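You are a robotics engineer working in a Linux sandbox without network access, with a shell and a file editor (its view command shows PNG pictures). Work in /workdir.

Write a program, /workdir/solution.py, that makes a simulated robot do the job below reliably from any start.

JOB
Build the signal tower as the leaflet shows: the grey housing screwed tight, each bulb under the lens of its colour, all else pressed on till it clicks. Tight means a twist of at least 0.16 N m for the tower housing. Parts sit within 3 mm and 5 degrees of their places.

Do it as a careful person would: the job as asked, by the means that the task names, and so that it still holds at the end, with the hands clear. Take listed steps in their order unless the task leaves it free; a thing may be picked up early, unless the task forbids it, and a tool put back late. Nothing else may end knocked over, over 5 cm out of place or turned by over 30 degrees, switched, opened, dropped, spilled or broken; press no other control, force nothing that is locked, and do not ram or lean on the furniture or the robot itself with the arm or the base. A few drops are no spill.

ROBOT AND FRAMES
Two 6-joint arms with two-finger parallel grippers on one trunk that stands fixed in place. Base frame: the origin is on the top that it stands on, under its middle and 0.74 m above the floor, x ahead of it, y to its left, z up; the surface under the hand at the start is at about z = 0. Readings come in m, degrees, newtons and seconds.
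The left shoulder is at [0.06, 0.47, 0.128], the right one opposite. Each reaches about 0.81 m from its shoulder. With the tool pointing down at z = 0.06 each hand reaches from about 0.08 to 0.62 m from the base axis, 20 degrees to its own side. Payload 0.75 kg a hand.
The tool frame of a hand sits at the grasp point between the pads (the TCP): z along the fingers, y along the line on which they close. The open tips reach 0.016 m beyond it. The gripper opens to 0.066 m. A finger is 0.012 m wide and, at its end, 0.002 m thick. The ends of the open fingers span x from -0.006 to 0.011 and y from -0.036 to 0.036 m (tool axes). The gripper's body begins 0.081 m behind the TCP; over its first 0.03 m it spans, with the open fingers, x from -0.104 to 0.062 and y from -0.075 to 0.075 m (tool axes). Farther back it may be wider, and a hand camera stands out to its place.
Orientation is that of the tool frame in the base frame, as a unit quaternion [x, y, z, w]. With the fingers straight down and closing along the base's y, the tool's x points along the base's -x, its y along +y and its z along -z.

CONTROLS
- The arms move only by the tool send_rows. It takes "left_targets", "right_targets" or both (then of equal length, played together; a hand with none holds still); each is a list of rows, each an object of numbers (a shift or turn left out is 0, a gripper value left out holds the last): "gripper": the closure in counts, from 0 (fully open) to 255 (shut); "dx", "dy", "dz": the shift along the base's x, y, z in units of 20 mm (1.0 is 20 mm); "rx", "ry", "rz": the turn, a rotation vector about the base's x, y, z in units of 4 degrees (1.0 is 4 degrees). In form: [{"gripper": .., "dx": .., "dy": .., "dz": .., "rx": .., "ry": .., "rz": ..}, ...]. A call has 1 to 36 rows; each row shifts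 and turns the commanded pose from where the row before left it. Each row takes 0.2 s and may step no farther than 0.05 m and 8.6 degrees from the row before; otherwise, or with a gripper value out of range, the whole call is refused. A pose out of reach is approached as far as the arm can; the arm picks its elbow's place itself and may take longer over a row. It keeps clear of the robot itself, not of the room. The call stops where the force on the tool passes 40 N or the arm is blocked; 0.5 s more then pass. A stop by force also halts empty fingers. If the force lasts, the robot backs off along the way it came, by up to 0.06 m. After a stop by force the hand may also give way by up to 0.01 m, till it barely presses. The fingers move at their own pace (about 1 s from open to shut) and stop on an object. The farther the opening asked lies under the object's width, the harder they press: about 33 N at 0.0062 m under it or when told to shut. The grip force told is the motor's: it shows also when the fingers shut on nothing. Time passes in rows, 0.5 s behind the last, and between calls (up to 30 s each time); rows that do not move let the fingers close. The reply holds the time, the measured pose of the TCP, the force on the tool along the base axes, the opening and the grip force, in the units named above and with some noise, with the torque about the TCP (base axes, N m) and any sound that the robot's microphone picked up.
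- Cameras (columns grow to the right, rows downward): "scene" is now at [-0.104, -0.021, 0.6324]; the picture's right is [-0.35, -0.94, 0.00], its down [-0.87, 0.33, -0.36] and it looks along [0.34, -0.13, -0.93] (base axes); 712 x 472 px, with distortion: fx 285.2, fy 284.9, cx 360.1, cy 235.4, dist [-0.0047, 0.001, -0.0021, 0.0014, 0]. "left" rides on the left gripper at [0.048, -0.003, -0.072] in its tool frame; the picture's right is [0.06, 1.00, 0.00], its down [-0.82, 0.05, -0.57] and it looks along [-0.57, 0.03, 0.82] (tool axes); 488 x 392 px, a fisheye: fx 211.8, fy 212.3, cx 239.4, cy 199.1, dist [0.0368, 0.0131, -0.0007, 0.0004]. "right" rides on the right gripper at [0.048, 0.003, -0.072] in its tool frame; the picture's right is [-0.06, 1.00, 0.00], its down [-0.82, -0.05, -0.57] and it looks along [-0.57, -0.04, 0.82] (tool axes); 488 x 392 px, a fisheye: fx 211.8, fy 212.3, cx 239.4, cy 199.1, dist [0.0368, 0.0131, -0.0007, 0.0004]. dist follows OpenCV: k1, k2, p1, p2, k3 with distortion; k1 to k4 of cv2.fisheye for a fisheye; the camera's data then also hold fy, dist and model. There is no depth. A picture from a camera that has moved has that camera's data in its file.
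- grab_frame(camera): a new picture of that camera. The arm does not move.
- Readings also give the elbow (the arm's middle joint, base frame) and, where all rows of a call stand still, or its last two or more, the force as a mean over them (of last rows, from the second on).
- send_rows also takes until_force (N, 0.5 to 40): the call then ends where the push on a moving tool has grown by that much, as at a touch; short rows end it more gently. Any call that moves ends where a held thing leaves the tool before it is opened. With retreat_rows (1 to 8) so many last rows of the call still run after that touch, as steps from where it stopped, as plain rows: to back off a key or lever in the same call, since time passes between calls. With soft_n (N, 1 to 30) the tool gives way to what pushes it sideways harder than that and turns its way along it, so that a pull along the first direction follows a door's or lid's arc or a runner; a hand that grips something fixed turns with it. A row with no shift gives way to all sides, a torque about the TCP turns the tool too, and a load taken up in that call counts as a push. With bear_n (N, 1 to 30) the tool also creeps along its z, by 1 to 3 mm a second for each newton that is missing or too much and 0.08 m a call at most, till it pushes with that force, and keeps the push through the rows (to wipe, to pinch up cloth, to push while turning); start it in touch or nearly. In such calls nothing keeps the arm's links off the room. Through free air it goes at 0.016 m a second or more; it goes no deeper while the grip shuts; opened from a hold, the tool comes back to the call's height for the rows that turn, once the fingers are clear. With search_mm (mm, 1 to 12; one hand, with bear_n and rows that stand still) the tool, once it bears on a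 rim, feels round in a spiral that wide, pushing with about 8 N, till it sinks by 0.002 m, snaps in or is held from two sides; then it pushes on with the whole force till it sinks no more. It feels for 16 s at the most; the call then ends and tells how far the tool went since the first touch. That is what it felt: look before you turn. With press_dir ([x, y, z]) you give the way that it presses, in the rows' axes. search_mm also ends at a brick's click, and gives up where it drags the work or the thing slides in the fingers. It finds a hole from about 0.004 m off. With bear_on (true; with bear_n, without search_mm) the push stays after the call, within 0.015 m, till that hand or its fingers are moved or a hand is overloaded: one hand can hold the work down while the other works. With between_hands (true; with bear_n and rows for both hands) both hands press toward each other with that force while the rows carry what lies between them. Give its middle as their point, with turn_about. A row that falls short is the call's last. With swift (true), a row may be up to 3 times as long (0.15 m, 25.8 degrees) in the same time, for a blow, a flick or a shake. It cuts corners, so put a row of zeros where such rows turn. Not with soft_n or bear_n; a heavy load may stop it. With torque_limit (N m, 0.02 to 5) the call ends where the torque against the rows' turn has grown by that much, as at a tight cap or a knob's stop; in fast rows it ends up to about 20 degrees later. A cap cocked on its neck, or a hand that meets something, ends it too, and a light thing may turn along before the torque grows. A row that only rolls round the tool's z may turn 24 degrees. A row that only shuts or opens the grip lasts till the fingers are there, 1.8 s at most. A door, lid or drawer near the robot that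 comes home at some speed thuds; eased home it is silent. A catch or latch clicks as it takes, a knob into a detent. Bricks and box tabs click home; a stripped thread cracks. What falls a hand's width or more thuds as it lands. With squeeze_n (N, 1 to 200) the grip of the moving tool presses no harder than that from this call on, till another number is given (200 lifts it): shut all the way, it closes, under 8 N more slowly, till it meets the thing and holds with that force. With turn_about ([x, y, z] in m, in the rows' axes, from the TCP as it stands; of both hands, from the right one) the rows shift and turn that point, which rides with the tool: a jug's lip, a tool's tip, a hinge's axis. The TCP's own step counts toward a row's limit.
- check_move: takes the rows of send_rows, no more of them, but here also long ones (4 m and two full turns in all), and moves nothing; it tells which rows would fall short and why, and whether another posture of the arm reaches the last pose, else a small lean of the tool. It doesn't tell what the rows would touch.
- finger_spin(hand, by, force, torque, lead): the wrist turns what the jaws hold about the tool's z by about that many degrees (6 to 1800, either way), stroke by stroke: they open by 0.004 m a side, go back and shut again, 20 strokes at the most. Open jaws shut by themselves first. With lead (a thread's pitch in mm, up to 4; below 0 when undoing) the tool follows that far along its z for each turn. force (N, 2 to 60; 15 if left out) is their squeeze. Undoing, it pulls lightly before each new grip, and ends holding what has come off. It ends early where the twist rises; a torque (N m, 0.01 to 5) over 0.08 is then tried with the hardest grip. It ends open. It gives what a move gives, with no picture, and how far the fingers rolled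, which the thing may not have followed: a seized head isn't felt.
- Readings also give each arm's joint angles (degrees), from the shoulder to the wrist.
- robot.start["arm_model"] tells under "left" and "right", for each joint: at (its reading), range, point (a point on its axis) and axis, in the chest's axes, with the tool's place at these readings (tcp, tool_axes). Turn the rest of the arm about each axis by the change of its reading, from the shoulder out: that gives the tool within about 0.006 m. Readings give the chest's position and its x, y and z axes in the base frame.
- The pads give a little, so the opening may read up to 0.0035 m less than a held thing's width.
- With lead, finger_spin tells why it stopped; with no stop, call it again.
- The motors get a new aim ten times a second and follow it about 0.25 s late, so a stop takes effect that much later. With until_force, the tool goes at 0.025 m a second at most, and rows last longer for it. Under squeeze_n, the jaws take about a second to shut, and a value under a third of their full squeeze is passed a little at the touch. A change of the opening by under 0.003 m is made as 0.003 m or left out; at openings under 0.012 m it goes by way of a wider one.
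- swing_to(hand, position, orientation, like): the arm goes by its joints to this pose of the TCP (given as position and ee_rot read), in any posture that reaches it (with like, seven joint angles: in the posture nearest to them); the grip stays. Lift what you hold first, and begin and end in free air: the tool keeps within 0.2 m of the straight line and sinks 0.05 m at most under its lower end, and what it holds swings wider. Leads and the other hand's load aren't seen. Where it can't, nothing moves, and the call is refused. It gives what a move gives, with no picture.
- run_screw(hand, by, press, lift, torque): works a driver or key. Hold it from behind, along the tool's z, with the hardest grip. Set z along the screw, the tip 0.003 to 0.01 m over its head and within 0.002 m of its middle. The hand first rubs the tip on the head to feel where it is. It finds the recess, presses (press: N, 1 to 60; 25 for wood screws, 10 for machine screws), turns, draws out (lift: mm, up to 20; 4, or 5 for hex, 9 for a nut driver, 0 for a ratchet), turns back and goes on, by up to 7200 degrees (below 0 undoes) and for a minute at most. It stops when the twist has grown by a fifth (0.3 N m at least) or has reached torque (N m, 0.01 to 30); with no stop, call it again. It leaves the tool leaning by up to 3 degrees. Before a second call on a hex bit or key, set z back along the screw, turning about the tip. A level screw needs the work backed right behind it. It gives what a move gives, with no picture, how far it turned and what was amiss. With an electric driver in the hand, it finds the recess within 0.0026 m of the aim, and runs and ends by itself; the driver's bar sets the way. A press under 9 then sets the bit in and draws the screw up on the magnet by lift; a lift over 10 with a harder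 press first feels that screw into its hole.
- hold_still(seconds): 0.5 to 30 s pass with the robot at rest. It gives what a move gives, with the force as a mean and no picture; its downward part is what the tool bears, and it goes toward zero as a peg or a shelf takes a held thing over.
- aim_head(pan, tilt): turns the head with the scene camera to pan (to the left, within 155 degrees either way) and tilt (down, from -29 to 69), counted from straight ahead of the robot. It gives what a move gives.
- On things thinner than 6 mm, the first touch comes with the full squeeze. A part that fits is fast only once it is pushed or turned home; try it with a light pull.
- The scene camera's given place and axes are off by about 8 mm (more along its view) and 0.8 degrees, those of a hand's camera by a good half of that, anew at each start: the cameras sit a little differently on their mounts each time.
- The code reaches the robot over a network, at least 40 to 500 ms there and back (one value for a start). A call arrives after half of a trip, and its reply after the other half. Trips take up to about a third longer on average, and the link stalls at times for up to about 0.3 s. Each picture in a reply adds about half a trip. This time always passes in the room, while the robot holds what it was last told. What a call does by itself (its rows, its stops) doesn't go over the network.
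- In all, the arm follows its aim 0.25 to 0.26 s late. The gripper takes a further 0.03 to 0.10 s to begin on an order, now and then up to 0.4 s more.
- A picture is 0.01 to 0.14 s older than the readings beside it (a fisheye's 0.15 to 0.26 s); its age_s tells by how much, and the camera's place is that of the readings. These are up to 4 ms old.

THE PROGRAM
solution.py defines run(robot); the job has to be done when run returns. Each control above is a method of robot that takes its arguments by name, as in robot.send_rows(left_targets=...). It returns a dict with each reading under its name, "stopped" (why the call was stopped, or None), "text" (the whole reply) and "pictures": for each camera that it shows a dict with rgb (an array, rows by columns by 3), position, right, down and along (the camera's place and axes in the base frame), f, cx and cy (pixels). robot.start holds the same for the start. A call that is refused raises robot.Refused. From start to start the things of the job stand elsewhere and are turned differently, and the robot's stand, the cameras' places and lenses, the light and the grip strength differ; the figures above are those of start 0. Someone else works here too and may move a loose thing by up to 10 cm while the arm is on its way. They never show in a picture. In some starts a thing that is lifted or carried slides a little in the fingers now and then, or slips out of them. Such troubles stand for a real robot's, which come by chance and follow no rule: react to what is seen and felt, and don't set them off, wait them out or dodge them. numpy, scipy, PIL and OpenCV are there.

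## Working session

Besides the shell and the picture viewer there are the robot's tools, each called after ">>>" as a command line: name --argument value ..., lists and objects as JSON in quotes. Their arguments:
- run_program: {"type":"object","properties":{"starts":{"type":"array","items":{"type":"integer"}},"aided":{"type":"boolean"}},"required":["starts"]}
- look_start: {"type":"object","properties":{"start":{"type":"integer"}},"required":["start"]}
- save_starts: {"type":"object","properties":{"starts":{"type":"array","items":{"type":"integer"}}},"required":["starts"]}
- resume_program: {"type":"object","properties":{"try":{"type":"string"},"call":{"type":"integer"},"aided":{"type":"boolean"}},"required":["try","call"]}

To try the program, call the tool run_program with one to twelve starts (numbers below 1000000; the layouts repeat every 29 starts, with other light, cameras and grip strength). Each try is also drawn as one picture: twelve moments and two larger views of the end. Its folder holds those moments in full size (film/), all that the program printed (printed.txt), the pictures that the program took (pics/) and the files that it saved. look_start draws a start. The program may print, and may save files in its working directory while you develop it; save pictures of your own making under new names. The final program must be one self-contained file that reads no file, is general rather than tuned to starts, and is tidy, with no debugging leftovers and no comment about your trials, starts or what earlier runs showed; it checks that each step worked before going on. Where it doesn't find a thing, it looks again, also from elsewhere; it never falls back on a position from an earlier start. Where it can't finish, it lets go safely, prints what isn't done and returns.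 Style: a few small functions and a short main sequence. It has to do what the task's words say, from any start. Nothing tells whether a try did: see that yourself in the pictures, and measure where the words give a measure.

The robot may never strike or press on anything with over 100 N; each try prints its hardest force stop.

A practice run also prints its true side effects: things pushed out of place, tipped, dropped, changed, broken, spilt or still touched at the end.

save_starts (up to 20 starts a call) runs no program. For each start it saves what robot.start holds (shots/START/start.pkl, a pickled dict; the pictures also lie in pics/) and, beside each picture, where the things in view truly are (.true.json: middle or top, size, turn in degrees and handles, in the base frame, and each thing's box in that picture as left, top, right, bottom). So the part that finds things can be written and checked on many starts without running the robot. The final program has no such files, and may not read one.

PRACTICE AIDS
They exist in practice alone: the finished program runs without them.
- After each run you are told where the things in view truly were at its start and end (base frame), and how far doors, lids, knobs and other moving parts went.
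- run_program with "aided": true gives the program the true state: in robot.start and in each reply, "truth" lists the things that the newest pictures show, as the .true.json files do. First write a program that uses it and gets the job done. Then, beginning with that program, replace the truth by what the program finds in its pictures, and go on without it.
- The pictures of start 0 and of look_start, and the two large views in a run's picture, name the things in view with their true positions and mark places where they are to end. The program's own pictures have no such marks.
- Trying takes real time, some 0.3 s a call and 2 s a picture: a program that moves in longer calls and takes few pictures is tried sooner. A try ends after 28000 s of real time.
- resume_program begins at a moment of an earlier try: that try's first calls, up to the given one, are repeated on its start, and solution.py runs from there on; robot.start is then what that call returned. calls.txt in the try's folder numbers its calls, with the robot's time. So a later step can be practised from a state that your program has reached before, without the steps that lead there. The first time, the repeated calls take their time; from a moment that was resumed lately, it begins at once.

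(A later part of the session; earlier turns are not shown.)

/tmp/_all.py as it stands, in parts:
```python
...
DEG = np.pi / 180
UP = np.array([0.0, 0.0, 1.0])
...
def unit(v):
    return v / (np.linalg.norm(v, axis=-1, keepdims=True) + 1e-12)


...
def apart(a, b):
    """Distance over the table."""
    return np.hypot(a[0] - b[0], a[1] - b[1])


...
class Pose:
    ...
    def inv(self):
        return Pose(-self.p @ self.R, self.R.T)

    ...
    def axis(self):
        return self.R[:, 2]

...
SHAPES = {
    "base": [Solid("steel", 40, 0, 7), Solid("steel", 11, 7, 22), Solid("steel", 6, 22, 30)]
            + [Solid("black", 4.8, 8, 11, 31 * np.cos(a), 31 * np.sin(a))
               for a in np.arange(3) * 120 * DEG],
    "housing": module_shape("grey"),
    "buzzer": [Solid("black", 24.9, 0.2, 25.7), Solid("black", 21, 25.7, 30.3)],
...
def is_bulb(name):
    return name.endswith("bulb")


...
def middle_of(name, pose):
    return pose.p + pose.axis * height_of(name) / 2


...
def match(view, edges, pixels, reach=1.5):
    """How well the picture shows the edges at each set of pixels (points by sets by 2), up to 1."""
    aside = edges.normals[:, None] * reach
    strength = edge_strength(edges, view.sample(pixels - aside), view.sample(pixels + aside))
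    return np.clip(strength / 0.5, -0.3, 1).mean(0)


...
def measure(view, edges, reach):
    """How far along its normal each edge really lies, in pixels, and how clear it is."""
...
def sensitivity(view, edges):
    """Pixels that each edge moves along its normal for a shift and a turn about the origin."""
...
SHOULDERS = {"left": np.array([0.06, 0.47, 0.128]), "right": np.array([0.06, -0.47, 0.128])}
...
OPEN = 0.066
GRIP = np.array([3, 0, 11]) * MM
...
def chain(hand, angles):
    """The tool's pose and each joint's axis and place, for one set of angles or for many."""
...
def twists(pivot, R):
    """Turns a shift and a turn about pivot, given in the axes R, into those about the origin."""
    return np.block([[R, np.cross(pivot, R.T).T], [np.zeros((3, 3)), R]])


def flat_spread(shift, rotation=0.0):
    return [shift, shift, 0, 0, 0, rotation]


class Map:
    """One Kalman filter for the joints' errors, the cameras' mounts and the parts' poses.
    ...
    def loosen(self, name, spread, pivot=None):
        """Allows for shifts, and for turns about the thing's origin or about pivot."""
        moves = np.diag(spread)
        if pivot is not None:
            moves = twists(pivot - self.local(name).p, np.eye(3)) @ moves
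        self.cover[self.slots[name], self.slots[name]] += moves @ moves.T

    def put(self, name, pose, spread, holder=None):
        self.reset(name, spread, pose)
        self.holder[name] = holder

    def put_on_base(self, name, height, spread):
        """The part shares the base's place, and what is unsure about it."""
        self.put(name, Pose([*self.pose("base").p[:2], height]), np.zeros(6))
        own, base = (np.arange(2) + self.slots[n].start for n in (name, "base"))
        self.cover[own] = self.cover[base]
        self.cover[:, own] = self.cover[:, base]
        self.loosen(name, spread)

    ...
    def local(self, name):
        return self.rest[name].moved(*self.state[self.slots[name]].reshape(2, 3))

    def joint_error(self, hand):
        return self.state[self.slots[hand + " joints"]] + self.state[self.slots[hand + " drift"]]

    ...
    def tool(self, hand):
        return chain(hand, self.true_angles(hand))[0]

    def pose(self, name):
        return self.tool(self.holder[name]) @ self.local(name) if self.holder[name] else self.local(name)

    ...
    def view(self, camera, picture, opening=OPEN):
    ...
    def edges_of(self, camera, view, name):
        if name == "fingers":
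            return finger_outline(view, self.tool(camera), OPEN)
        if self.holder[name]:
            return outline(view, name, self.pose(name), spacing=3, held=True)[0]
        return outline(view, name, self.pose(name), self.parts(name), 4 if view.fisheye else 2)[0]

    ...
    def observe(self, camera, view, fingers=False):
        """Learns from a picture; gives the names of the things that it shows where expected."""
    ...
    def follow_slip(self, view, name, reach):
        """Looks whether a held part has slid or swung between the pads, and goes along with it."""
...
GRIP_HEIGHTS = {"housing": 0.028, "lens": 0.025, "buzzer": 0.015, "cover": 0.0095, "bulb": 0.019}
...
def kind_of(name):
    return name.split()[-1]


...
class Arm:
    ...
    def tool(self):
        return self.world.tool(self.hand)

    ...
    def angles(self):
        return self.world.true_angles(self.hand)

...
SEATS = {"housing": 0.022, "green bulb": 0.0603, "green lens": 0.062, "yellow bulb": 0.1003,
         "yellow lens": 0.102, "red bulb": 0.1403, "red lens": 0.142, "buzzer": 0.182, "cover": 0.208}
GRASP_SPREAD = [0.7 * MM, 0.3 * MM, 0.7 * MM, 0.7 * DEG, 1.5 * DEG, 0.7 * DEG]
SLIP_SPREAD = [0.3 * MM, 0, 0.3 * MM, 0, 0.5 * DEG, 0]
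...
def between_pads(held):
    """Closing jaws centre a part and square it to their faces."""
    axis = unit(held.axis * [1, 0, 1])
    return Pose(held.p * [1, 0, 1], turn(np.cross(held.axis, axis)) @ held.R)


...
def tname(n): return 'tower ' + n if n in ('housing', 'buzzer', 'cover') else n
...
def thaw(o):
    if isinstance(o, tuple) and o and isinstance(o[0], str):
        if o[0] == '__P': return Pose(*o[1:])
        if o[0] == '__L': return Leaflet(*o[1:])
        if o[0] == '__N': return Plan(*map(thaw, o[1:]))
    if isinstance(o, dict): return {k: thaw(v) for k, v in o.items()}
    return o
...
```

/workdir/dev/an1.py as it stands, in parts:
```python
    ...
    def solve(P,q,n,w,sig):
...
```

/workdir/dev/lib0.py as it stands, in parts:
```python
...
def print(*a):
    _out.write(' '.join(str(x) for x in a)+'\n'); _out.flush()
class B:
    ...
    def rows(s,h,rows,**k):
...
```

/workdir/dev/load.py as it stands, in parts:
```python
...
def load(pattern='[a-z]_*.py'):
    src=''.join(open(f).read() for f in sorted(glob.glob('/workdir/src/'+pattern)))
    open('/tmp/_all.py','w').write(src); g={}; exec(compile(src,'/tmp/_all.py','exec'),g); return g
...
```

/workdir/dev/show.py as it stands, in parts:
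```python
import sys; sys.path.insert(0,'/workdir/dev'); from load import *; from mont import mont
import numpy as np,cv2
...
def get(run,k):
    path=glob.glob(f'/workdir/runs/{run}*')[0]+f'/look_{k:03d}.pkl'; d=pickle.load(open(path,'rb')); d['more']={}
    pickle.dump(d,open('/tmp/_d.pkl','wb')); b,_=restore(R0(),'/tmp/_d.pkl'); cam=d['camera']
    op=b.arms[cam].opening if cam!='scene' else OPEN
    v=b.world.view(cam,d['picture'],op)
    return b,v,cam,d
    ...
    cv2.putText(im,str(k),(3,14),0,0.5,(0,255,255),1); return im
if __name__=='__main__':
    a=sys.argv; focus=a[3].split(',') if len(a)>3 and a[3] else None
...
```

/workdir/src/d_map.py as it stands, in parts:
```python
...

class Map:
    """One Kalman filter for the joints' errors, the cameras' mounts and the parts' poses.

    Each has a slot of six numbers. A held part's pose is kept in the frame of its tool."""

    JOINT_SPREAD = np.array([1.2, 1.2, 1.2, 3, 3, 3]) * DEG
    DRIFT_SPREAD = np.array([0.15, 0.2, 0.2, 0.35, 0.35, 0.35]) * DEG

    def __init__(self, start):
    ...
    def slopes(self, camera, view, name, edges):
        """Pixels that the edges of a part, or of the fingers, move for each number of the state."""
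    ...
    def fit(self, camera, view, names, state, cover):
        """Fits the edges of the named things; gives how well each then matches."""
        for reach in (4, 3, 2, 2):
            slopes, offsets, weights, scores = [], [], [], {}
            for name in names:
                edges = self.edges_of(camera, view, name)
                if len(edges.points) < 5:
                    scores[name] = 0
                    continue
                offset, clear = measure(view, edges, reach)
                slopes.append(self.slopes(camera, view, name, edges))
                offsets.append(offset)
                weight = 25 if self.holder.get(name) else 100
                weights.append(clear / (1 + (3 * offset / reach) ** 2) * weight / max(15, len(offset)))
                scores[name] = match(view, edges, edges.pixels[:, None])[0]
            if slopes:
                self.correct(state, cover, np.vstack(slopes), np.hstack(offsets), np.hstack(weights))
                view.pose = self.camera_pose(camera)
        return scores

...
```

View /workdir/v/a.png

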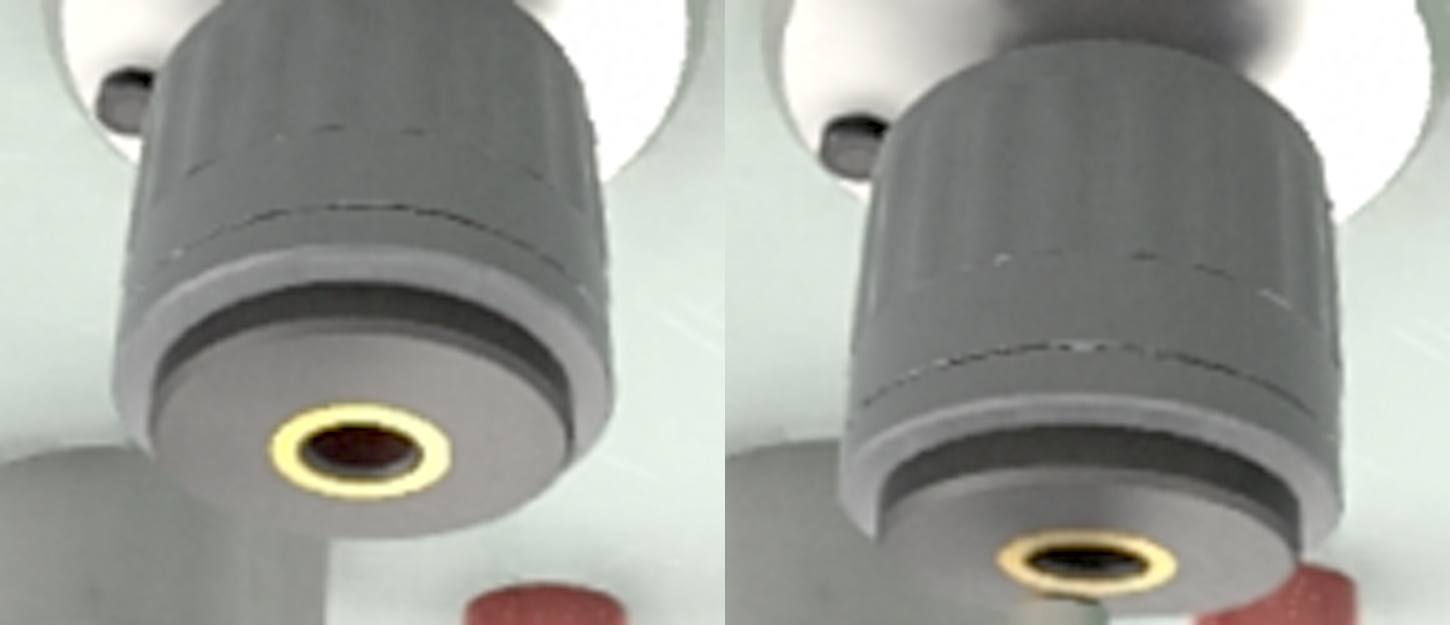

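```bash
cd /workdir; cat > dev/replay.py <<'E'
import sys,os; sys.path.insert(0,'/workdir/dev'); from show import *
import show
def replay(run,verbose=True,upto=9999,hook=None):
    folder=glob.glob(f'/workdir/runs/{run}*')[0]; files=sorted(glob.glob(folder+'/look_*.pkl')); w=None; truth={}; rows=[]; prev=None
    for f in files:
        k=int(f[-7:-4])
        if k>upto: break
        b,v,cam,d=get(run,k); r=b.world
        if w is None:
            w=thaw(pickle.load(open(f,'rb'))['world']); m=Map.__new__(Map); vars(m).update(w); w=m
        for n,h in r.holder.items():
            if n not in w.holder or (h is None and w.holder[n] is None and n not in b.tower and prev and n in prev['rest'] and np.abs(prev['rest'][n].p-r.rest[n].p).max()>1e-9):
                w.put(n,r.pose(n),flat_spread(0.03,0.3*(n=='base' or is_bulb(n))))
            elif h and not w.holder[n]:
                held=between_pads(w.tool(h).inv@w.pose(n)); w.put(n,held,np.zeros(6),h); w.loosen(n,GRASP_SPREAD,GRIP)
            elif w.holder[n] and not h:
                if n in b.tower: w.put_on_base(n,SEATS[n],MOUNT_SPREAD if 'MOUNT_SPREAD' in globals() else [0.001,0.001,0.003,DEG,DEG,0])
                else: w.put(n,r.pose(n),flat_spread(0.01,0.1*is_bulb(n)))
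            elif h: w.loosen(n,SLIP_SPREAD,GRIP)
            elif n not in b.tower and prev and np.trace(r.cover[r.slots[n],r.slots[n]])>np.trace(prev['cover'][r.slots[n],r.slots[n]])+1e-9:
                sp=np.sqrt(np.clip(np.diag(r.cover-prev['cover'])[r.slots[n]],0,1)); w.loosen(n,sp)
        prev=thaw(d['after'])
        op=b.arms[cam].opening if cam!='scene' else OPEN
        v=w.view(cam,d['picture'],op); slip=''
        for n,h in list(w.holder.items()):
            if h==cam: s=w.follow_slip(v,n,8); slip=' held %s sl %.1f slip %.2f %.1f'%((w.local(n)@(UP*GRIP_HEIGHTS[kind_of(n)]))*1e3,np.arctan2(w.local(n).axis[0], -w.local(n).axis[2]) / DEG,s[0],(s[1] or 0)*1e3)
        sc=w.observe(cam,v,cam!='scene' and op>OPEN-0.0005); truth.update(d['truth'])
        if hook: hook(k,w,v,cam,sc,b,d)
        T={n:np.array(truth[tname(n)]['centre']) for n in w.holder if tname(n) in truth}
        E={n:middle_of(n,w.pose(n))-T[n]+UP*(0.0004 if not is_bulb(n) else 0) for n in T}
        loose=[n for n in T if not w.holder[n] and n not in b.tower and not is_bulb(n)]
        if len(loose)>=3:
            X=np.array([T[n][0]+1j*T[n][1] for n in loose]); Y=np.array([E[n][0]+1j*E[n][1] for n in loose]); c=np.linalg.lstsq(np.c_[np.ones(len(X)),X],Y,rcond=None)[0]
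        bt=np.round((w.pose('base').p[:2]-[0.02,0])/0.05)*0.05+[0.02,0] if 'base' in w.holder else None
        for n in T:
            if w.holder[n]==cam or (n==b.tower[-1] and n in sc and n!='base' and cam!='scene'):
                near=apart(T[n],bt)<0.08; e=E[n].copy()
                e[:2]-=(w.pose('base').p[:2]-bt) if near else [(c[0]+c[1]*(T[n][0]+1j*T[n][1])).real,(c[0]+c[1]*(T[n][0]+1j*T[n][1])).imag]
                rows.append((k,n,near,e,bool(w.holder[n])))
                if verbose: print(k,cam[0],n,'%.2f'%sc.get(n,0),'N' if near else ' ',np.round(e*1e3,1),'tilt %.1f/%s'%(np.arccos(min(1,w.pose(n).axis[2]))/DEG,truth[tname(n)].get('tilt')),'scale %.2f'%(c[1].real*100),slip if w.holder[n] else '')
    print(run,'scale %.2f rot %.2f'%(c[1].real*100,c[1].imag/DEG),'off %.1f %.1f'%(c[0].real*1e3,c[0].imag*1e3))
    return rows
if __name__=='__main__':
    for run in sys.argv[1:]: replay(run)
E
python3 dev/replay.py 014 015
```

```text
26 l red lens 0.95   [-0.3 -0.3 -0.1] tilt 0.0/0 scale 0.91 
37 l red lens 0.96   [-0.3 -0.3 -0.1] tilt 0.0/0 scale 0.82 
37 l green bulb 0.85   [0.3 0.  0.7] tilt 89.4/90 scale 0.82  held [ 3.75 -0.    9.43] sl -90.1 slip 0.85 0.0
39 l green bulb 0.86   [ 2.7 -2.8  1.4] tilt 89.0/90 scale 0.82  held [3.85 0.04 9.27] sl -89.6 slip 0.85 0.0
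41 l green bulb 0.88   [ 3.  -2.4  1.7] tilt 92.4/94 scale 0.82  held [3.9  0.04 9.11] sl -89.4 slip 0.88 0.0
60 l green bulb 0.89   [ 2.9 -1.9 -0. ] tilt 89.0/90 scale 0.82  held [4.14 0.   9.64] sl -57.7 slip 0.86 0.0
63 l red lens 0.94   [-0.3 -0.2 -0.1] tilt 0.0/0 scale 0.75 
63 l green bulb 0.81   [-1.   0.6  0.5] tilt 2.2/4 scale 0.75  held [4.29 0.   9.84] sl -56.9 slip 0.78 0.0
64 l red lens 0.94   [-0.3 -0.2 -0.1] tilt 0.0/0 scale 0.73 
64 l green bulb 0.81   [-1.   0.3  0.6] tilt 2.1/4 scale 0.73  held [ 4.2  -0.03  9.82] sl -56.8 slip 0.78 0.0
014 scale 0.73 rot 0.44 off 0.1 -0.1
56 r housing 0.95   [-0.4 -1.   1.7] tilt 0.8/0 scale 0.54  held [ 0.67  0.   10.78] sl -0.0 slip 0.91 0.0
59 r housing 0.90 N [-0.1 -0.7  2.1] tilt 0.6/0 scale 0.56  held [ 0.28 -0.03 10.68] sl -0.2 slip 0.88 0.0
65 r housing 0.92 N [1.3 0.2 3.2] tilt 0.4/2 scale 0.57  held [ 0.27 -0.03 11.53] sl 2.7 slip 0.83 1.4
95 r housing 0.96 N [ 1.  -0.4  1.1] tilt 0.1/0 scale 0.58 
108 l green bulb 0.82   [0.1 0.8 3.7] tilt 86.7/90 scale 0.59  held [ 4.9  -0.    8.42] sl -51.9 slip 0.74 3.7
111 l housing 0.87 N [0.8 0.2 1. ] tilt 0.2/0 scale 0.57 
111 l green bulb 0.95 N [2.6 1.1 2.8] tilt 1.6/5 scale 0.57  held [ 4.74 -0.04  9.23] sl -54.1 slip 0.92 0.0
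114 l housing 0.71 N [0.7 0.3 0.7] tilt 0.2/0 scale 0.56 
114 l green bulb 0.87 N [2.8 0.8 1.4] tilt 0.8/3 scale 0.56  held [ 4.74 -0.08  9.11] sl -54.8 slip 0.86 0.0
121 l housing 0.69 N [0.8 0.4 0.8] tilt 0.2/0 scale 0.56 
121 l green bulb 0.94 N [2.4 1.  1.7] tilt 1.1/2 scale 0.56  held [ 4.76 -0.08  9.15] sl -55.4 slip 0.92 0.0
124 l housing 0.60 N [0.9 0.4 0.8] tilt 0.3/0 scale 0.56 
124 l green bulb 0.86 N [1.9 0.8 1.9] tilt 2.3/1 scale 0.56  held [ 3.58 -0.08 10.17] sl -55.3 slip 0.78 1.4
128 l green bulb 0.59 N [0.5 0.1 1.2] tilt 0.7/0 scale 0.56 
144 r green lens 0.99   [-0.2 -0.2  1.7] tilt 0.6/0 scale 0.48  held [ 3.5   0.   11.03] sl -0.1 slip 0.97 0.0
147 r green lens 0.98 N [ 0.6 -0.3  3.2] tilt 0.8/1 scale 0.48  held [ 3.64 -0.01 13.94] sl 0.1 slip 0.90 3.0
153 r green lens 0.95 N [-0.  -2.1  3.4] tilt 0.7/1 scale 0.48  held [ 3.77 -0.08 14.46] sl 0.2 slip 0.93 0.0
160 r green lens 0.95 N [-0.1 -0.7  3.1] tilt 0.1/0 scale 0.48  held [ 3.84 -0.07 14.49] sl -0.1 slip 0.94 0.0
163 r green lens 0.94 N [-0.7 -1.7  2.6] tilt 0.7/1 scale 0.47  held [ 4.08 -0.06 14.38] sl -3.4 slip 0.85 1.0
167 r green lens 0.89 N [-0.1 -1.2  3.4] tilt 0.2/0 scale 0.48 
015 scale 0.48 rot -0.07 off 2.4 -1.0
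```

```bash
cd /workdir; cat > dev/t_cal.py <<'E'
import sys,os; sys.path.insert(0,'/workdir/dev'); from replay import *
import collections
FR=[]
def hook(k,w,v,cam,sc,b,d):
    if cam=='scene': return
    T={t:np.array(x['centre']) for t,x in d['truth'].items()}; TT.update(T)
    parts=[]
    for n in sc:
        if n=='fingers' or w.holder[n] or sc[n]<0.7: continue
        e=w.edges_of(cam,v,n); o,c=measure(v,e,2); pose=w.pose(n)
        if n=='base': true=np.r_[np.round((pose.p[:2]-[0.02,0])/0.05)*0.05+[0.02,0],0]-pose.p
        elif tname(n) in TT:
            true=TT[tname(n)]-middle_of(n,pose)-UP*0.00045*(not is_bulb(n))
            if n not in b.tower: true[2]=0
            if n=='housing' and n in b.tower: true[2]=0.022-pose.p[2]
        else: continue
        S=sensitivity(v,e); r=(e.pixels-v.centre); rad=(r*e.normals).sum(1); th=np.linalg.norm(r,axis=1)/212
        parts.append(dict(n=n,key=(n,tuple(np.round(pose.p+true,3)) if not is_bulb(n) else tuple(TT[tname(n)])),o=o-S[:,:3]@true,c=c/(1+(o/0.7)**2),S=S,rad=rad,th=th,pol=np.sign(e.contrast.mean(1)),loc=pose.inv@e.points,p=pose.p,pix=np.linalg.norm(e.points-v.pose.p,axis=1)/212,nrm=e.normals))
    if len(parts)>=2: FR.append(dict(run=RUN,k=k,cam=cam,parts=parts,cp=v.pose.p.copy()))
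for RUN in sys.argv[1:]:
    TT={}; replay(RUN,False,hook=hook)
for run in sys.argv[1:]:
  for cam in ('left','right'):
    fr=[f for f in FR if f['run']==run and f['cam']==cam]; keys=sorted({p['key'] for f in fr for p in f['parts']},key=str)
    for use in ([],[0],[0,1,2,3,4]):
        N=6*len(fr)+3*len(keys)+5; A=[];y=[];W=[]
        for i,f in enumerate(fr):
            for p in f['parts']:
                a=np.zeros((len(p['o']),N)); a[:,6*i:6*i+6]=-p['S']@twists(f['cp'],np.eye(3)); j=6*len(fr)+3*keys.index(p['key'])
                a[:,j:j+3]=(p['S']@twists(p['p'],np.eye(3)))[:,[0,1,5]]
                a[:,-5:]=np.c_[p['pol'],p['rad']/100,p['rad']*p['th']**2/100,p['nrm']]
                A.append(a); y.append(p['o']); W.append(p['c']*30/max(15,len(p['o'])))
        A=np.vstack(A); y=np.hstack(y); W=np.hstack(W)
        pr=np.r_[np.tile([.01]*3+[.05]*3,len(fr)),np.concatenate([[.0003,.0003,0.1] if k[0]!='base' else [1e-5,1e-5,.1] for k in keys]),[3 if i in use else 1e-6 for i in range(5)]]
        H=(A.T*W)@A+np.diag(1/pr**2); x=np.linalg.solve(H,(A.T*W)@y); sd=np.sqrt(np.diag(np.linalg.inv(H)))
        print(run,cam,len(fr),'rms %.3f'%np.sqrt((W*(y-A@x)**2).sum()/W.sum()),'bias,f%,k1%,cx,cy',x[-5:],sd[-5:],'dz',np.round(x[2:6*len(fr):6]*1e3,1)[-8:])
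E
python3 dev/t_cal.py 014 015
```

```text
014 scale 0.73 rot 0.44 off 0.1 -0.1
015 scale 0.48 rot -0.07 off 2.4 -1.0
014 left 11 rms 0.373 bias,f%,k1%,cx,cy [-0.  0.  0.  0. -0.] [0. 0. 0. 0. 0.] dz [ 1.1 -1.  -0.2 -0.  -1.2 -0.3  0.4  0.4]
014 left 11 rms 0.372 bias,f%,k1%,cx,cy [-0.02  0.    0.    0.   -0.  ] [0.04 0.   0.   0.   0.  ] dz [ 1.2 -1.  -0.3 -0.1 -1.2 -0.3  0.4  0.4]
014 left 11 rms 0.371 bias,f%,k1%,cx,cy [-0.01  0.13  0.19  0.84 -0.15] [0.04 0.72 0.27 1.65 1.83] dz [ 1.7 -0.5 -0.1  0.1 -0.9 -0.1  0.5  0.4]
014 right 4 rms 0.415 bias,f%,k1%,cx,cy [-0. -0. -0.  0.  0.] [0. 0. 0. 0. 0.] dz [-1.9 -2.  -1.4 -1.2]
014 right 4 rms 0.414 bias,f%,k1%,cx,cy [-0.01 -0.   -0.    0.    0.  ] [0.05 0.   0.   0.   0.  ] dz [-1.9 -2.  -1.5 -1.2]
014 right 4 rms 0.400 bias,f%,k1%,cx,cy [-0.01 -0.15 -0.16  1.88  2.71] [0.05 0.7  0.23 2.01 1.7 ] dz [-2.  -1.  -0.9 -1.3]
015 left 15 rms 0.333 bias,f%,k1%,cx,cy [ 0.  0.  0. -0. -0.] [0. 0. 0. 0. 0.] dz [-2.1 -1.6 -0.8 -0.5 -0.2 -1.4 -1.  -1.1]
015 left 15 rms 0.328 bias,f%,k1%,cx,cy [ 0.07  0.    0.   -0.   -0.  ] [0.03 0.   0.   0.   0.  ] dz [-1.9 -1.7 -0.9 -0.5 -0.5 -1.5 -0.9 -1.3]
015 left 15 rms 0.326 bias,f%,k1%,cx,cy [ 0.07 -0.   -0.02 -0.57 -0.8 ] [0.03 0.55 0.21 1.48 1.21] dz [-2.1 -1.8 -0.9 -0.6 -0.7 -1.6 -1.  -1.4]
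015 right 22 rms 0.362 bias,f%,k1%,cx,cy [ 0. -0.  0. -0.  0.] [0. 0. 0. 0. 0.] dz [-0.1  0.  -0.1 -0.4 -0.7 -1.8 -3.3 -2.1]
015 right 22 rms 0.356 bias,f%,k1%,cx,cy [ 0.08 -0.   -0.   -0.    0.  ] [0.03 0.   0.   0.   0.  ] dz [-0.3 -0.  -0.1 -0.3 -1.1 -2.3 -3.7 -2.3]
015 right 22 rms 0.354 bias,f%,k1%,cx,cy [ 0.08 -0.35  0.1  -0.56 -0.33] [0.03 0.32 0.19 1.1  1.23] dz [-0.8 -0.3 -0.4 -1.  -1.7 -2.7 -4.2 -2.9]
```

```bash
cd /workdir; python3 - <<'E'
s=open('dev/t_cal.py').read()
a=s.index("for run in sys.argv[1:]:\n  for cam")
s=s[:a].replace("nrm=e.normals))","nrm=e.normals,R=pose.R))")+'''
def kinds(p):
    n=p['n']; loc=p['loc']*1e3; out=[]
    for q in loc:
        best=None
        for j,so in enumerate(SHAPES[n]):
            d=q-[so.x,so.y,so.low]
            if so.low==so.high:
                if abs(np.linalg.norm(d)-so.radius)<0.01: best=(j,'ball',unit(d))
            elif abs(np.hypot(*d[:2])-so.radius)<0.01 and -0.01<d[2]<so.high-so.low+0.01:
                best=(min(j,3),'low' if abs(d[2])<0.01 and so.high-so.low>1 else 'high' if abs(q[2]-so.high)<0.01 else 'side',unit(d*[1,1,0]))
        out.append(((kind_of(n),)+best[:2],best[2]))
    return out
for f in FR:
    for p in f['parts']: p['kinds']=kinds(p); p['key']=(f['run'],)+p['key']
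K=sorted({k for f in FR for p in f['parts'] for k,_ in p['kinds']}); keys=sorted({p['key'] for f in FR for p in f['parts']},key=str)
cams=sorted({(f['run'],f['cam']) for f in FR})
N0=6*len(FR)+3*len(keys); N=N0+2*len(K)+len(cams); A=[];y=[];W=[]; cnt=collections.Counter()
for i,f in enumerate(FR):
    for p in f['parts']:
        a=np.zeros((len(p['o']),N)); a[:,6*i:6*i+6]=-p['S']@twists(f['cp'],np.eye(3)); j=6*len(FR)+3*keys.index(p['key'])
        a[:,j:j+3]=(p['S']@twists(p['p'],np.eye(3)))[:,[0,1,5]]
        for r,(k,d) in enumerate(p['kinds']):
            j=N0+2*K.index(k); a[r,j]=p['S'][r,:3]@p['R']@d*1e-3; a[r,j+1]=p['S'][r,:3]@p['R'][:,2]*1e-3; cnt[k]+=p['c'][r]
        a[:,N0+2*len(K)+cams.index((f['run'],f['cam']))]=p['pol']
        A.append(a); y.append(p['o']); W.append(p['c']*30/max(15,len(p['o'])))
A=np.vstack(A); y=np.hstack(y); W=np.hstack(W)
pr=np.r_[np.tile([.01]*3+[.05]*3,len(FR)),np.concatenate([[.0003,.0003,0.1] if k[1]!='base' else [1e-5,1e-5,.1] for k in keys]),np.tile([.5,.4],len(K)),[1e-4]*len(cams)]
H=(A.T*W)@A+np.diag(1/pr**2); x=np.linalg.solve(H,(A.T*W)@y); sd=np.sqrt(np.diag(np.linalg.inv(H)))
print('rms %.3f'%np.sqrt((W*(y-A@x)**2).sum()/W.sum()))
for i,k in enumerate(K):
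    if cnt[k]>15: print(k,int(cnt[k]),x[N0+2*i:N0+2*i+2],sd[N0+2*i:N0+2*i+2])
'''
open('dev/t_cal.py','w').write(s)
E
python3 dev/t_cal.py 014 015
```

```text
014 scale 0.73 rot 0.44 off 0.1 -0.1
015 scale 0.48 rot -0.07 off 2.4 -1.0
rms 0.331
('base', 3, 'high') 432 [-0.02  0.02] [0.07 0.24]
('base', 3, 'low') 418 [-0.04  0.1 ] [0.07 0.24]
('base', 3, 'side') 118 [-0.02 -0.01] [0.1 0.4]
('bulb', 0, 'high') 72 [0.35 0.17] [0.23 0.21]
('bulb', 1, 'high') 201 [-0.19  0.2 ] [0.15 0.14]
('bulb', 1, 'low') 161 [-0.13  0.07] [0.13 0.16]
('bulb', 1, 'side') 211 [-0.03  0.01] [0.07 0.4 ]
('bulb', 2, 'low') 198 [-0.15  0.21] [0.15 0.14]
('bulb', 2, 'side') 135 [-0.02  0.  ] [0.09 0.4 ]
('bulb', 3, 'ball') 237 [-0.02  0.23] [0.12 0.21]
('buzzer', 0, 'high') 131 [-0.13 -0.22] [0.16 0.3 ]
('buzzer', 0, 'low') 273 [-0.14  0.15] [0.14 0.24]
('buzzer', 0, 'side') 175 [-0.19 -0.  ] [0.1 0.4]
('buzzer', 1, 'high') 99 [-0.29 -0.03] [0.32 0.28]
('cover', 0, 'low') 88 [-0.19  0.33] [0.19 0.33]
('cover', 1, 'high') 248 [ 0.03 -0.85] [0.11 0.28]
('cover', 1, 'side') 111 [ 0.36 -0.57] [0.21 0.32]
('housing', 0, 'high') 278 [ 0.  -0.3] [0.13 0.29]
('housing', 0, 'low') 186 [-0.02  0.31] [0.17 0.32]
('housing', 0, 'side') 203 [ 0.18 -0.  ] [0.12 0.4 ]
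('housing', 1, 'high') 225 [ 0.09 -0.  ] [0.13 0.25]
('housing', 1, 'low') 250 [0.05 0.26] [0.13 0.25]
('housing', 1, 'side') 41 [0.09 0.  ] [0.19 0.4 ]
('housing', 2, 'high') 161 [-0.04  0.18] [0.12 0.24]
('housing', 3, 'high') 114 [0.07 0.1 ] [0.14 0.26]
('lens', 0, 'high') 352 [-0.08 -0.13] [0.1  0.27]
('lens', 0, 'low') 523 [-0.35 -0.19] [0.12 0.23]
('lens', 0, 'side') 617 [-0.03  0.01] [0.07 0.4 ]
('lens', 1, 'high') 487 [-0.03 -0.01] [0.1  0.19]
('lens', 1, 'low') 588 [0.13 0.28] [0.1  0.19]
('lens', 1, 'side') 91 [0.06 0.  ] [0.14 0.4 ]
('lens', 2, 'high') 288 [-0.09  0.22] [0.09 0.2 ]
('lens', 3, 'high') 201 [0.07 0.15] [0.11 0.23]
```

```bash
cd /workdir; python3 - <<'E'
s=open('src/d_map.py').read()
old=s[s.index("                slopes.append(self.slopes(camera, view, name, edges))"):s.index("                scores[name] = match(")]
new='''                weight = clear / (1 + (3 * offset / reach) ** 2) / max(15, len(offset))
                weight *= WH if self.holder.get(name) else WF if view.fisheye else WS
                rows = np.c_[self.slopes(camera, view, name, edges), offset]
                if name != "fingers":
                    # Blur and shade make all of a part's edges look a little wider or narrower.
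                    rows -= (1 - (1 + (BF if view.fisheye else BS) ** 2 * weight.sum()) ** -0.5) * weight @ rows / (weight.sum() + 1e-9)
                slopes.append(rows[:, :-1])
                offsets.append(rows[:, -1])
                weights.append(weight)
'''
s=s.replace(old,new)
s=s.replace("class Map:","import os\nWH, WF, WS, BF, BS = eval(os.environ.get('P', '25, 100, 100, 0.2, 0.5'))\n\n\nclass Map:")
open('src/d_map.py','w').write(s)
E
cat > dev/t_var.py <<'E'
import sys,os; sys.path.insert(0,'/workdir/dev'); from replay import *
for run in sys.argv[1:]:
    rows=replay(run,False)
    print('   ',' '.join('%d:%.1f,%.1f,%.1f'%(r[0],*(r[3]*1e3)) for r in rows if r[2]))
E
for P in "25,100,100,0,0" "25,100,100,0.2,0.5" "25,100,15,0.2,0.5" "25,40,10,0.3,1"; do echo $P; P=$P python3 dev/t_var.py 014 015; done
```

```text
25,100,100,0,0
014 scale 0.73 rot 0.44 off 0.1 -0.1
    
015 scale 0.48 rot -0.07 off 2.4 -1.0
    59:-0.1,-0.7,2.1 65:1.3,0.2,3.2 95:1.0,-0.4,1.1 111:0.8,0.2,1.0 111:2.6,1.1,2.8 114:0.7,0.3,0.7 114:2.8,0.8,1.4 121:0.8,0.4,0.8 121:2.4,1.0,1.7 124:0.9,0.4,0.8 124:1.9,0.8,1.9 128:0.5,0.1,1.2 147:0.6,-0.3,3.2 153:-0.0,-2.1,3.4 160:-0.1,-0.7,3.1 163:-0.7,-1.7,2.6 167:-0.1,-1.2,3.4
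25,100,100,0.2,0.5
014 scale 0.89 rot 0.51 off -0.7 -0.5
    
015 scale 0.53 rot -0.11 off 2.4 -0.9
    59:-0.2,-0.7,2.2 65:1.3,0.3,3.3 95:0.9,-0.3,0.8 111:0.6,0.2,0.7 111:2.4,1.1,2.6 114:0.5,0.3,0.6 114:2.8,0.9,1.4 121:0.6,0.4,0.7 121:2.4,1.1,1.8 124:0.8,0.4,0.8 124:2.1,0.9,2.0 128:0.3,0.0,1.2 147:0.5,-0.3,3.5 153:-0.0,-2.2,3.6 160:-0.2,-0.8,3.4 163:-0.7,-1.7,2.8 167:-0.0,-0.9,3.0
25,100,15,0.2,0.5
014 scale 0.91 rot 0.48 off -0.9 -0.1
    
015 scale 0.44 rot -0.19 off 1.6 -0.1
    59:-0.2,-0.8,2.2 65:1.3,0.2,3.3 95:0.9,-0.3,0.6 111:0.6,0.1,0.6 111:2.5,1.0,2.5 114:0.6,0.3,0.6 114:2.8,0.8,1.4 121:0.6,0.4,0.6 121:2.5,1.0,1.7 124:0.8,0.3,0.8 124:2.1,0.8,2.0 128:0.3,-0.0,1.1 147:0.6,-0.4,3.3 153:-0.1,-2.2,3.5 160:-0.2,-0.8,3.2 163:-0.6,-1.7,2.7 167:-0.0,-1.0,2.9
25,40,10,0.3,1
014 scale 0.74 rot 0.42 off -0.5 -0.3
    
015 scale 0.35 rot -0.20 off 1.4 0.3
    59:-0.1,-0.7,1.8 65:1.3,0.1,2.9 95:0.7,-0.2,0.1 111:0.5,0.1,0.7 111:2.1,1.0,2.5 114:0.5,0.3,0.6 114:2.5,0.8,1.3 121:0.6,0.4,0.7 121:2.1,1.0,1.6 124:0.7,0.4,0.8 124:1.7,0.8,1.9 128:0.2,-0.0,1.1 147:0.3,-0.4,2.9 153:-0.1,-2.1,3.0 160:-0.3,-0.7,3.0 163:-0.7,-1.6,2.5 167:-0.0,-0.6,2.0
```

```bash
cd /workdir; python3 - <<'E'
s=open('dev/t_cal.py').read()
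a=s.index("def kinds(p):")
s=s[:a].replace("cp=v.pose.p.copy())","cp=v.pose.p.copy(),q=w.angles[cam].copy(),je=w.joint_error(cam).copy(),mount=w.state[w.slots[cam]].copy(),tR=w.tool(cam).R)").replace("len(parts)>=2","len(parts)>=1")+'''
def gravity(hand,q):
    tool,axes,pl=chain(hand,q); ms=[(0.8,(pl[1]+pl[2])/2,1),(0.9,(pl[2]+pl[4])/2,3),(0.9,tool@[-0.005,0,-0.12],5)]
    return np.array([sum(m*axes[j]@np.cross(c-pl[j],[0,0,-9.81]) for m,c,last in ms if j<=last) for j in range(6)])
for run in sys.argv[1:]:
    f=glob.glob(f'runs/{run}*/moves.pkl'); M=pickle.load(open(f[0],'rb')) if f else []
    for fr in FR:
        if fr['run']==run:
            d=np.zeros(6)
            for m in M:
                if m['n']<fr['k'] and m['hand']==fr['cam']:
                    dq=m['q']-m['q0']; d=np.clip(d+dq/(0.3*DEG),-1,1)
            fr['dir']=d; fr['g']=gravity(fr['cam'],fr['q'])
            fr['contact']=any(m['n']==fr['k']-1 and abs(m['F'][2])>8 for m in M)
FR=[f for f in FR if not f['contact']]
for f in FR:
    for p in f['parts']: p['key']=(f['run'],)+p['key']
keys=sorted({p['key'] for f in FR for p in f['parts']},key=str); cams=sorted({(f['run'],f['cam']) for f in FR})
def solve(drift,useg,useb,usel=0,show=False):
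    N0=6*len(FR); N1=N0+3*len(keys); N2=N1+12*len(cams); N=N2+12+18*len(cams); A=[];y=[];W=[]
    for i,f in enumerate(FR):
        _,axes,pl=chain(f['cam'],f['q']+f['je']); J=np.c_[np.cross(pl,axes),axes].T; c=N1+12*cams.index((f['run'],f['cam']))
        for p in f['parts']:
            a=np.zeros((len(p['o']),N)); SJ=-p['S']@J; a[:,6*i:6*i+6]=SJ; j=N0+3*keys.index(p['key'])
            a[:,j:j+3]=(p['S']@twists(p['p'],np.eye(3)))[:,[0,1,5]]
            a[:,c:c+6]=SJ; SM=-p['S']@twists(f['cp'],f['tR']); a[:,c+6:c+12]=SM
            a[:,N2:N2+6]=SJ*f['g']; a[:,N2+6:N2+12]=SJ*f['dir']
            c2=N2+12+18*cams.index((f['run'],f['cam'])); a[:,c2:c2+6]=-p['S']@twists(SHOULDERS[f['cam']],np.eye(3)); a[:,c2+6:c2+12]=SJ*np.sin(f['q']); a[:,c2+12:c2+18]=SJ*np.cos(f['q'])
            A.append(a); y.append(p['o']+SJ@f['je']+SM@f['mount']); W.append(p['c']*20/max(15,len(p['o'])))
    A=np.vstack(A); y=np.hstack(y); W=np.hstack(W)
    pr=np.r_[np.tile(drift,len(FR))*DEG,np.concatenate([[.0004,.0004,0.1] if k[1]!='base' else [1e-4,1e-4,.1] for k in keys]),np.tile([.05]*6+[.01]*3+[.005]*3,len(cams)),[useg*DEG+1e-9]*6,[useb*DEG+1e-9]*6,np.tile(np.array(usel)*np.ones(18)+1e-9,len(cams))]
    H=(A.T*W)@A+np.diag(1/pr**2); x=np.linalg.solve(H,(A.T*W)@y); chi=(W*(y-A@x)**2).sum()+(x**2/pr**2).sum(); ev=chi+np.linalg.slogdet(H)[1]+2*np.log(pr).sum()
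    if show:
        sd=np.sqrt(np.diag(np.linalg.inv(H))); print('g',x[N2:N2+6]/DEG,sd[N2:N2+6]/DEG); print('b',x[N2+6:N2+12]/DEG,sd[N2+6:N2+12]/DEG); print('drift rms',x[:N0].reshape(-1,6).std(0)/DEG)
        if np.any(usel): print(np.round(x[N2+12:].reshape(-1,18)*([1e3]*3+[1/DEG]*15),1))
    return round(ev)
D=np.array([0.15,0.2,0.2,0.35,0.35,0.35])
for sc in (1,0.5,0.25):
    print(sc,solve(D*sc,0,0),solve(D*sc,1,0),solve(D*sc,0,1),solve(D*sc,1,1),solve(D*sc,1,1,[.003]*3+[.005]*3+[0]*12),solve(D*sc,1,1,[0]*6+[.01]*12))
solve(D*.5,1,1,0,True)
'''
open('dev/t_kin.py','w').write(s)
E
python3 dev/t_kin.py 014 015
```

```text
014 scale 0.89 rot 0.51 off -0.7 -0.5
015 scale 0.53 rot -0.11 off 2.4 -0.9
1 1602 1616 1634 1648 1653 1680
0.5 1435 1453 1473 1490 1474 1527
0.25 1375 1395 1416 1436 1362 1459
g [ 0.    0.01 -0.02 -0.13 -0.11  0.01] [1.   0.01 0.08 0.29 0.27 1.  ]
b [ 0.04  0.01  0.02 -0.01  0.   -0.04] [0.03 0.03 0.03 0.04 0.04 0.04]
drift rms [0.03 0.04 0.04 0.08 0.08 0.07]
```

```bash
cd /workdir; python3 - <<'E'
s=open('dev/t_kin.py').read()
a=s.index("D=np.array([0.15")
s=s[:a]+'''D=np.array([0.15,0.2,0.2,0.35,0.35,0.35]); Z=[0]*12
for sc in (0.25,0.12,0.03):
    print(sc,solve(D*sc,0,0),'g',solve(D*sc,.1,0),'b',solve(D*sc,0,.05),'shift',solve(D*sc,0,0,[.003]*3+[0]*3+Z),'rot',solve(D*sc,0,0,[0]*3+[.005]*3+Z),'both',solve(D*sc,0,0,[.003]*3+[.005]*3+Z),'harm',solve(D*sc,0,0,[0]*6+[.003]*12),'all',solve(D*sc,.1,0,[.003]*3+[.005]*3+Z))
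solve(D*.12,.1,0.05,[.003]*3+[.005]*3+Z,True)
'''
open('dev/t_kin.py','w').write(s)
E
python3 dev/t_kin.py 014 015 | cut -c1-150
```

```text
014 scale 0.89 rot 0.51 off -0.7 -0.5
015 scale 0.53 rot -0.11 off 2.4 -0.9
0.25 1375 g 1380 b 1382 shift 1323 rot 1328 both 1300 harm 1367 all 1305
0.12 1412 g 1416 b 1419 shift 1291 rot 1306 both 1251 harm 1378 all 1252
0.03 1505 g 1506 b 1512 shift 1315 rot 1349 both 1260 harm 1434 all 1255
g [ 0.   -0.01 -0.05 -0.02 -0.01 -0.  ] [0.1  0.01 0.04 0.09 0.08 0.1 ]
b [0.02 0.01 0.01 0.   0.   0.01] [0.01 0.01 0.01 0.01 0.01 0.02]
drift rms [0.01 0.01 0.01 0.02 0.02 0.01]
[[-0.1 -0.3  2.2  0.   0.3  0.   0.   0.  -0.   0.  -0.  -0.   0.  -0.  -0.  -0.   0.  -0. ]
 [-3.3  3.5 -2.1 -0.1  0.1  0.   0.  -0.  -0.  -0.   0.   0.  -0.   0.   0.  -0.  -0.  -0. ]
 [-2.5 -1.1 -0.3 -0.1  0.2 -0.  -0.   0.   0.   0.   0.  -0.  -0.   0.   0.   0.   0.   0. ]
 [ 2.  -2.3  0.6 -0.4 -0.3 -0.   0.  -0.   0.   0.   0.   0.  -0.   0.  -0.   0.   0.   0. ]]
```

```bash
cd /workdir; python3 - <<'E'
s=open('dev/t_kin.py').read()
s=s.replace("a[:,c2+6:c2+12]=SJ*np.sin(f['q']); a[:,c2+12:c2+18]=SJ*np.cos(f['q'])","a[:,c2+6:c2+12]=-p['S'][:,:3]@np.array([unit(pl[2]-pl[1]),unit(pl[4]-pl[2]),axes[1],axes[4],unit(pl[1]*[1,1,0]-pl[4]*[1,1,0]),np.cross(axes[4],axes[5])]).T; a[:,c2+12:c2+18]=-p['S']@np.array([np.r_[np.cross(c_,a_),a_] for c_,a_ in [(pl[1],np.cross(axes[0],axes[1])),(pl[2],unit(pl[2]-pl[1])),(pl[2],np.cross(axes[1],unit(pl[2]-pl[1]))),(pl[4],np.cross(axes[2],axes[3])),(pl[4],np.cross(axes[3],axes[4])),(pl[4],np.cross(axes[4],axes[5]))]]).T")
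s=s.replace("[1e3]*3+[1/DEG]*15),1))","[1e3]*3+[1/DEG]*3+[1e3]*6+[1/DEG]*6),1))\n        for i,c in enumerate(cams): print(c,(x[N1+12*i+6:N1+12*i+12]-[f for f in FR if (f['run'],f['cam'])==c][-1]['mount'])*([1e3]*3+[1/DEG]*3),sd[N1+12*i+6:N1+12*i+12]*([1e3]*3+[1/DEG]*3))")
a=s.index("D=np.array([0.15")
s=s[:a]+'''D=np.array([0.15,0.2,0.2,0.35,0.35,0.35]); Z=[0]*6; B=[.003]*3+[.005]*3; L=[.0015]*6; T=[.003]*6
for sc in (0.12,0.06):
    print(sc,'B',solve(D*sc,0,0,B+Z+Z),'L',solve(D*sc,0,0,Z+L+Z),'T',solve(D*sc,0,0,Z+Z+T),'BL',solve(D*sc,0,0,B+L+Z),'BT',solve(D*sc,0,0,B+Z+T),'LT',solve(D*sc,0,0,Z+L+T),'BLT',solve(D*sc,0,0,B+L+T))
solve(D*.1,0,0,B+Z+Z,True)
'''
open('dev/t_kin.py','w').write(s)
E
python3 dev/t_kin.py 014 015 | cut -c1-150
```

```text
014 scale 0.89 rot 0.51 off -0.7 -0.5
015 scale 0.53 rot -0.11 off 2.4 -0.9
0.12 B 1251 L 1383 T 1349 BL 1251 BT 1255 LT 1336 BLT 1261
0.06 B 1251 L 1432 T 1394 BL 1244 BT 1253 LT 1371 BLT 1254
g [ 0. -0. -0. -0. -0. -0.] [0. 0. 0. 0. 0. 0.]
b [ 0.  0.  0.  0. -0.  0.] [0. 0. 0. 0. 0. 0.]
drift rms [0.   0.01 0.01 0.01 0.02 0.01]
[[-0.1 -0.5  2.   0.   0.4  0.   0.   0.   0.  -0.  -0.  -0.  -0.   0.  -0.  -0.  -0.   0. ]
 [-3.2  3.7 -2.1 -0.1  0.1  0.  -0.   0.   0.   0.  -0.  -0.  -0.  -0.   0.  -0.   0.   0. ]
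 [-2.3 -1.1 -0.3 -0.1  0.2 -0.   0.  -0.   0.  -0.  -0.  -0.   0.  -0.  -0.   0.  -0.   0. ]
 [ 2.3 -2.1  1.1 -0.4 -0.3 -0.   0.   0.  -0.  -0.  -0.  -0.   0.  -0.  -0.   0.  -0.   0. ]]
('014', 'left') [ 1.32  0.68  2.41 -0.03 -0.06  0.24] [0.27 0.4  0.38 0.07 0.08 0.28]
('014', 'right') [ 0.11  0.56 -1.49  0.06 -0.08 -0.25] [0.78 0.71 1.21 0.13 0.19 0.28]
('015', 'left') [ 0.84  1.23  1.81 -0.39 -0.05 -0.08] [0.26 0.35 0.31 0.05 0.06 0.28]
('015', 'right') [0.   0.81 0.24 0.22 0.02 0.21] [0.21 0.32 0.66 0.06 0.06 0.28]
```

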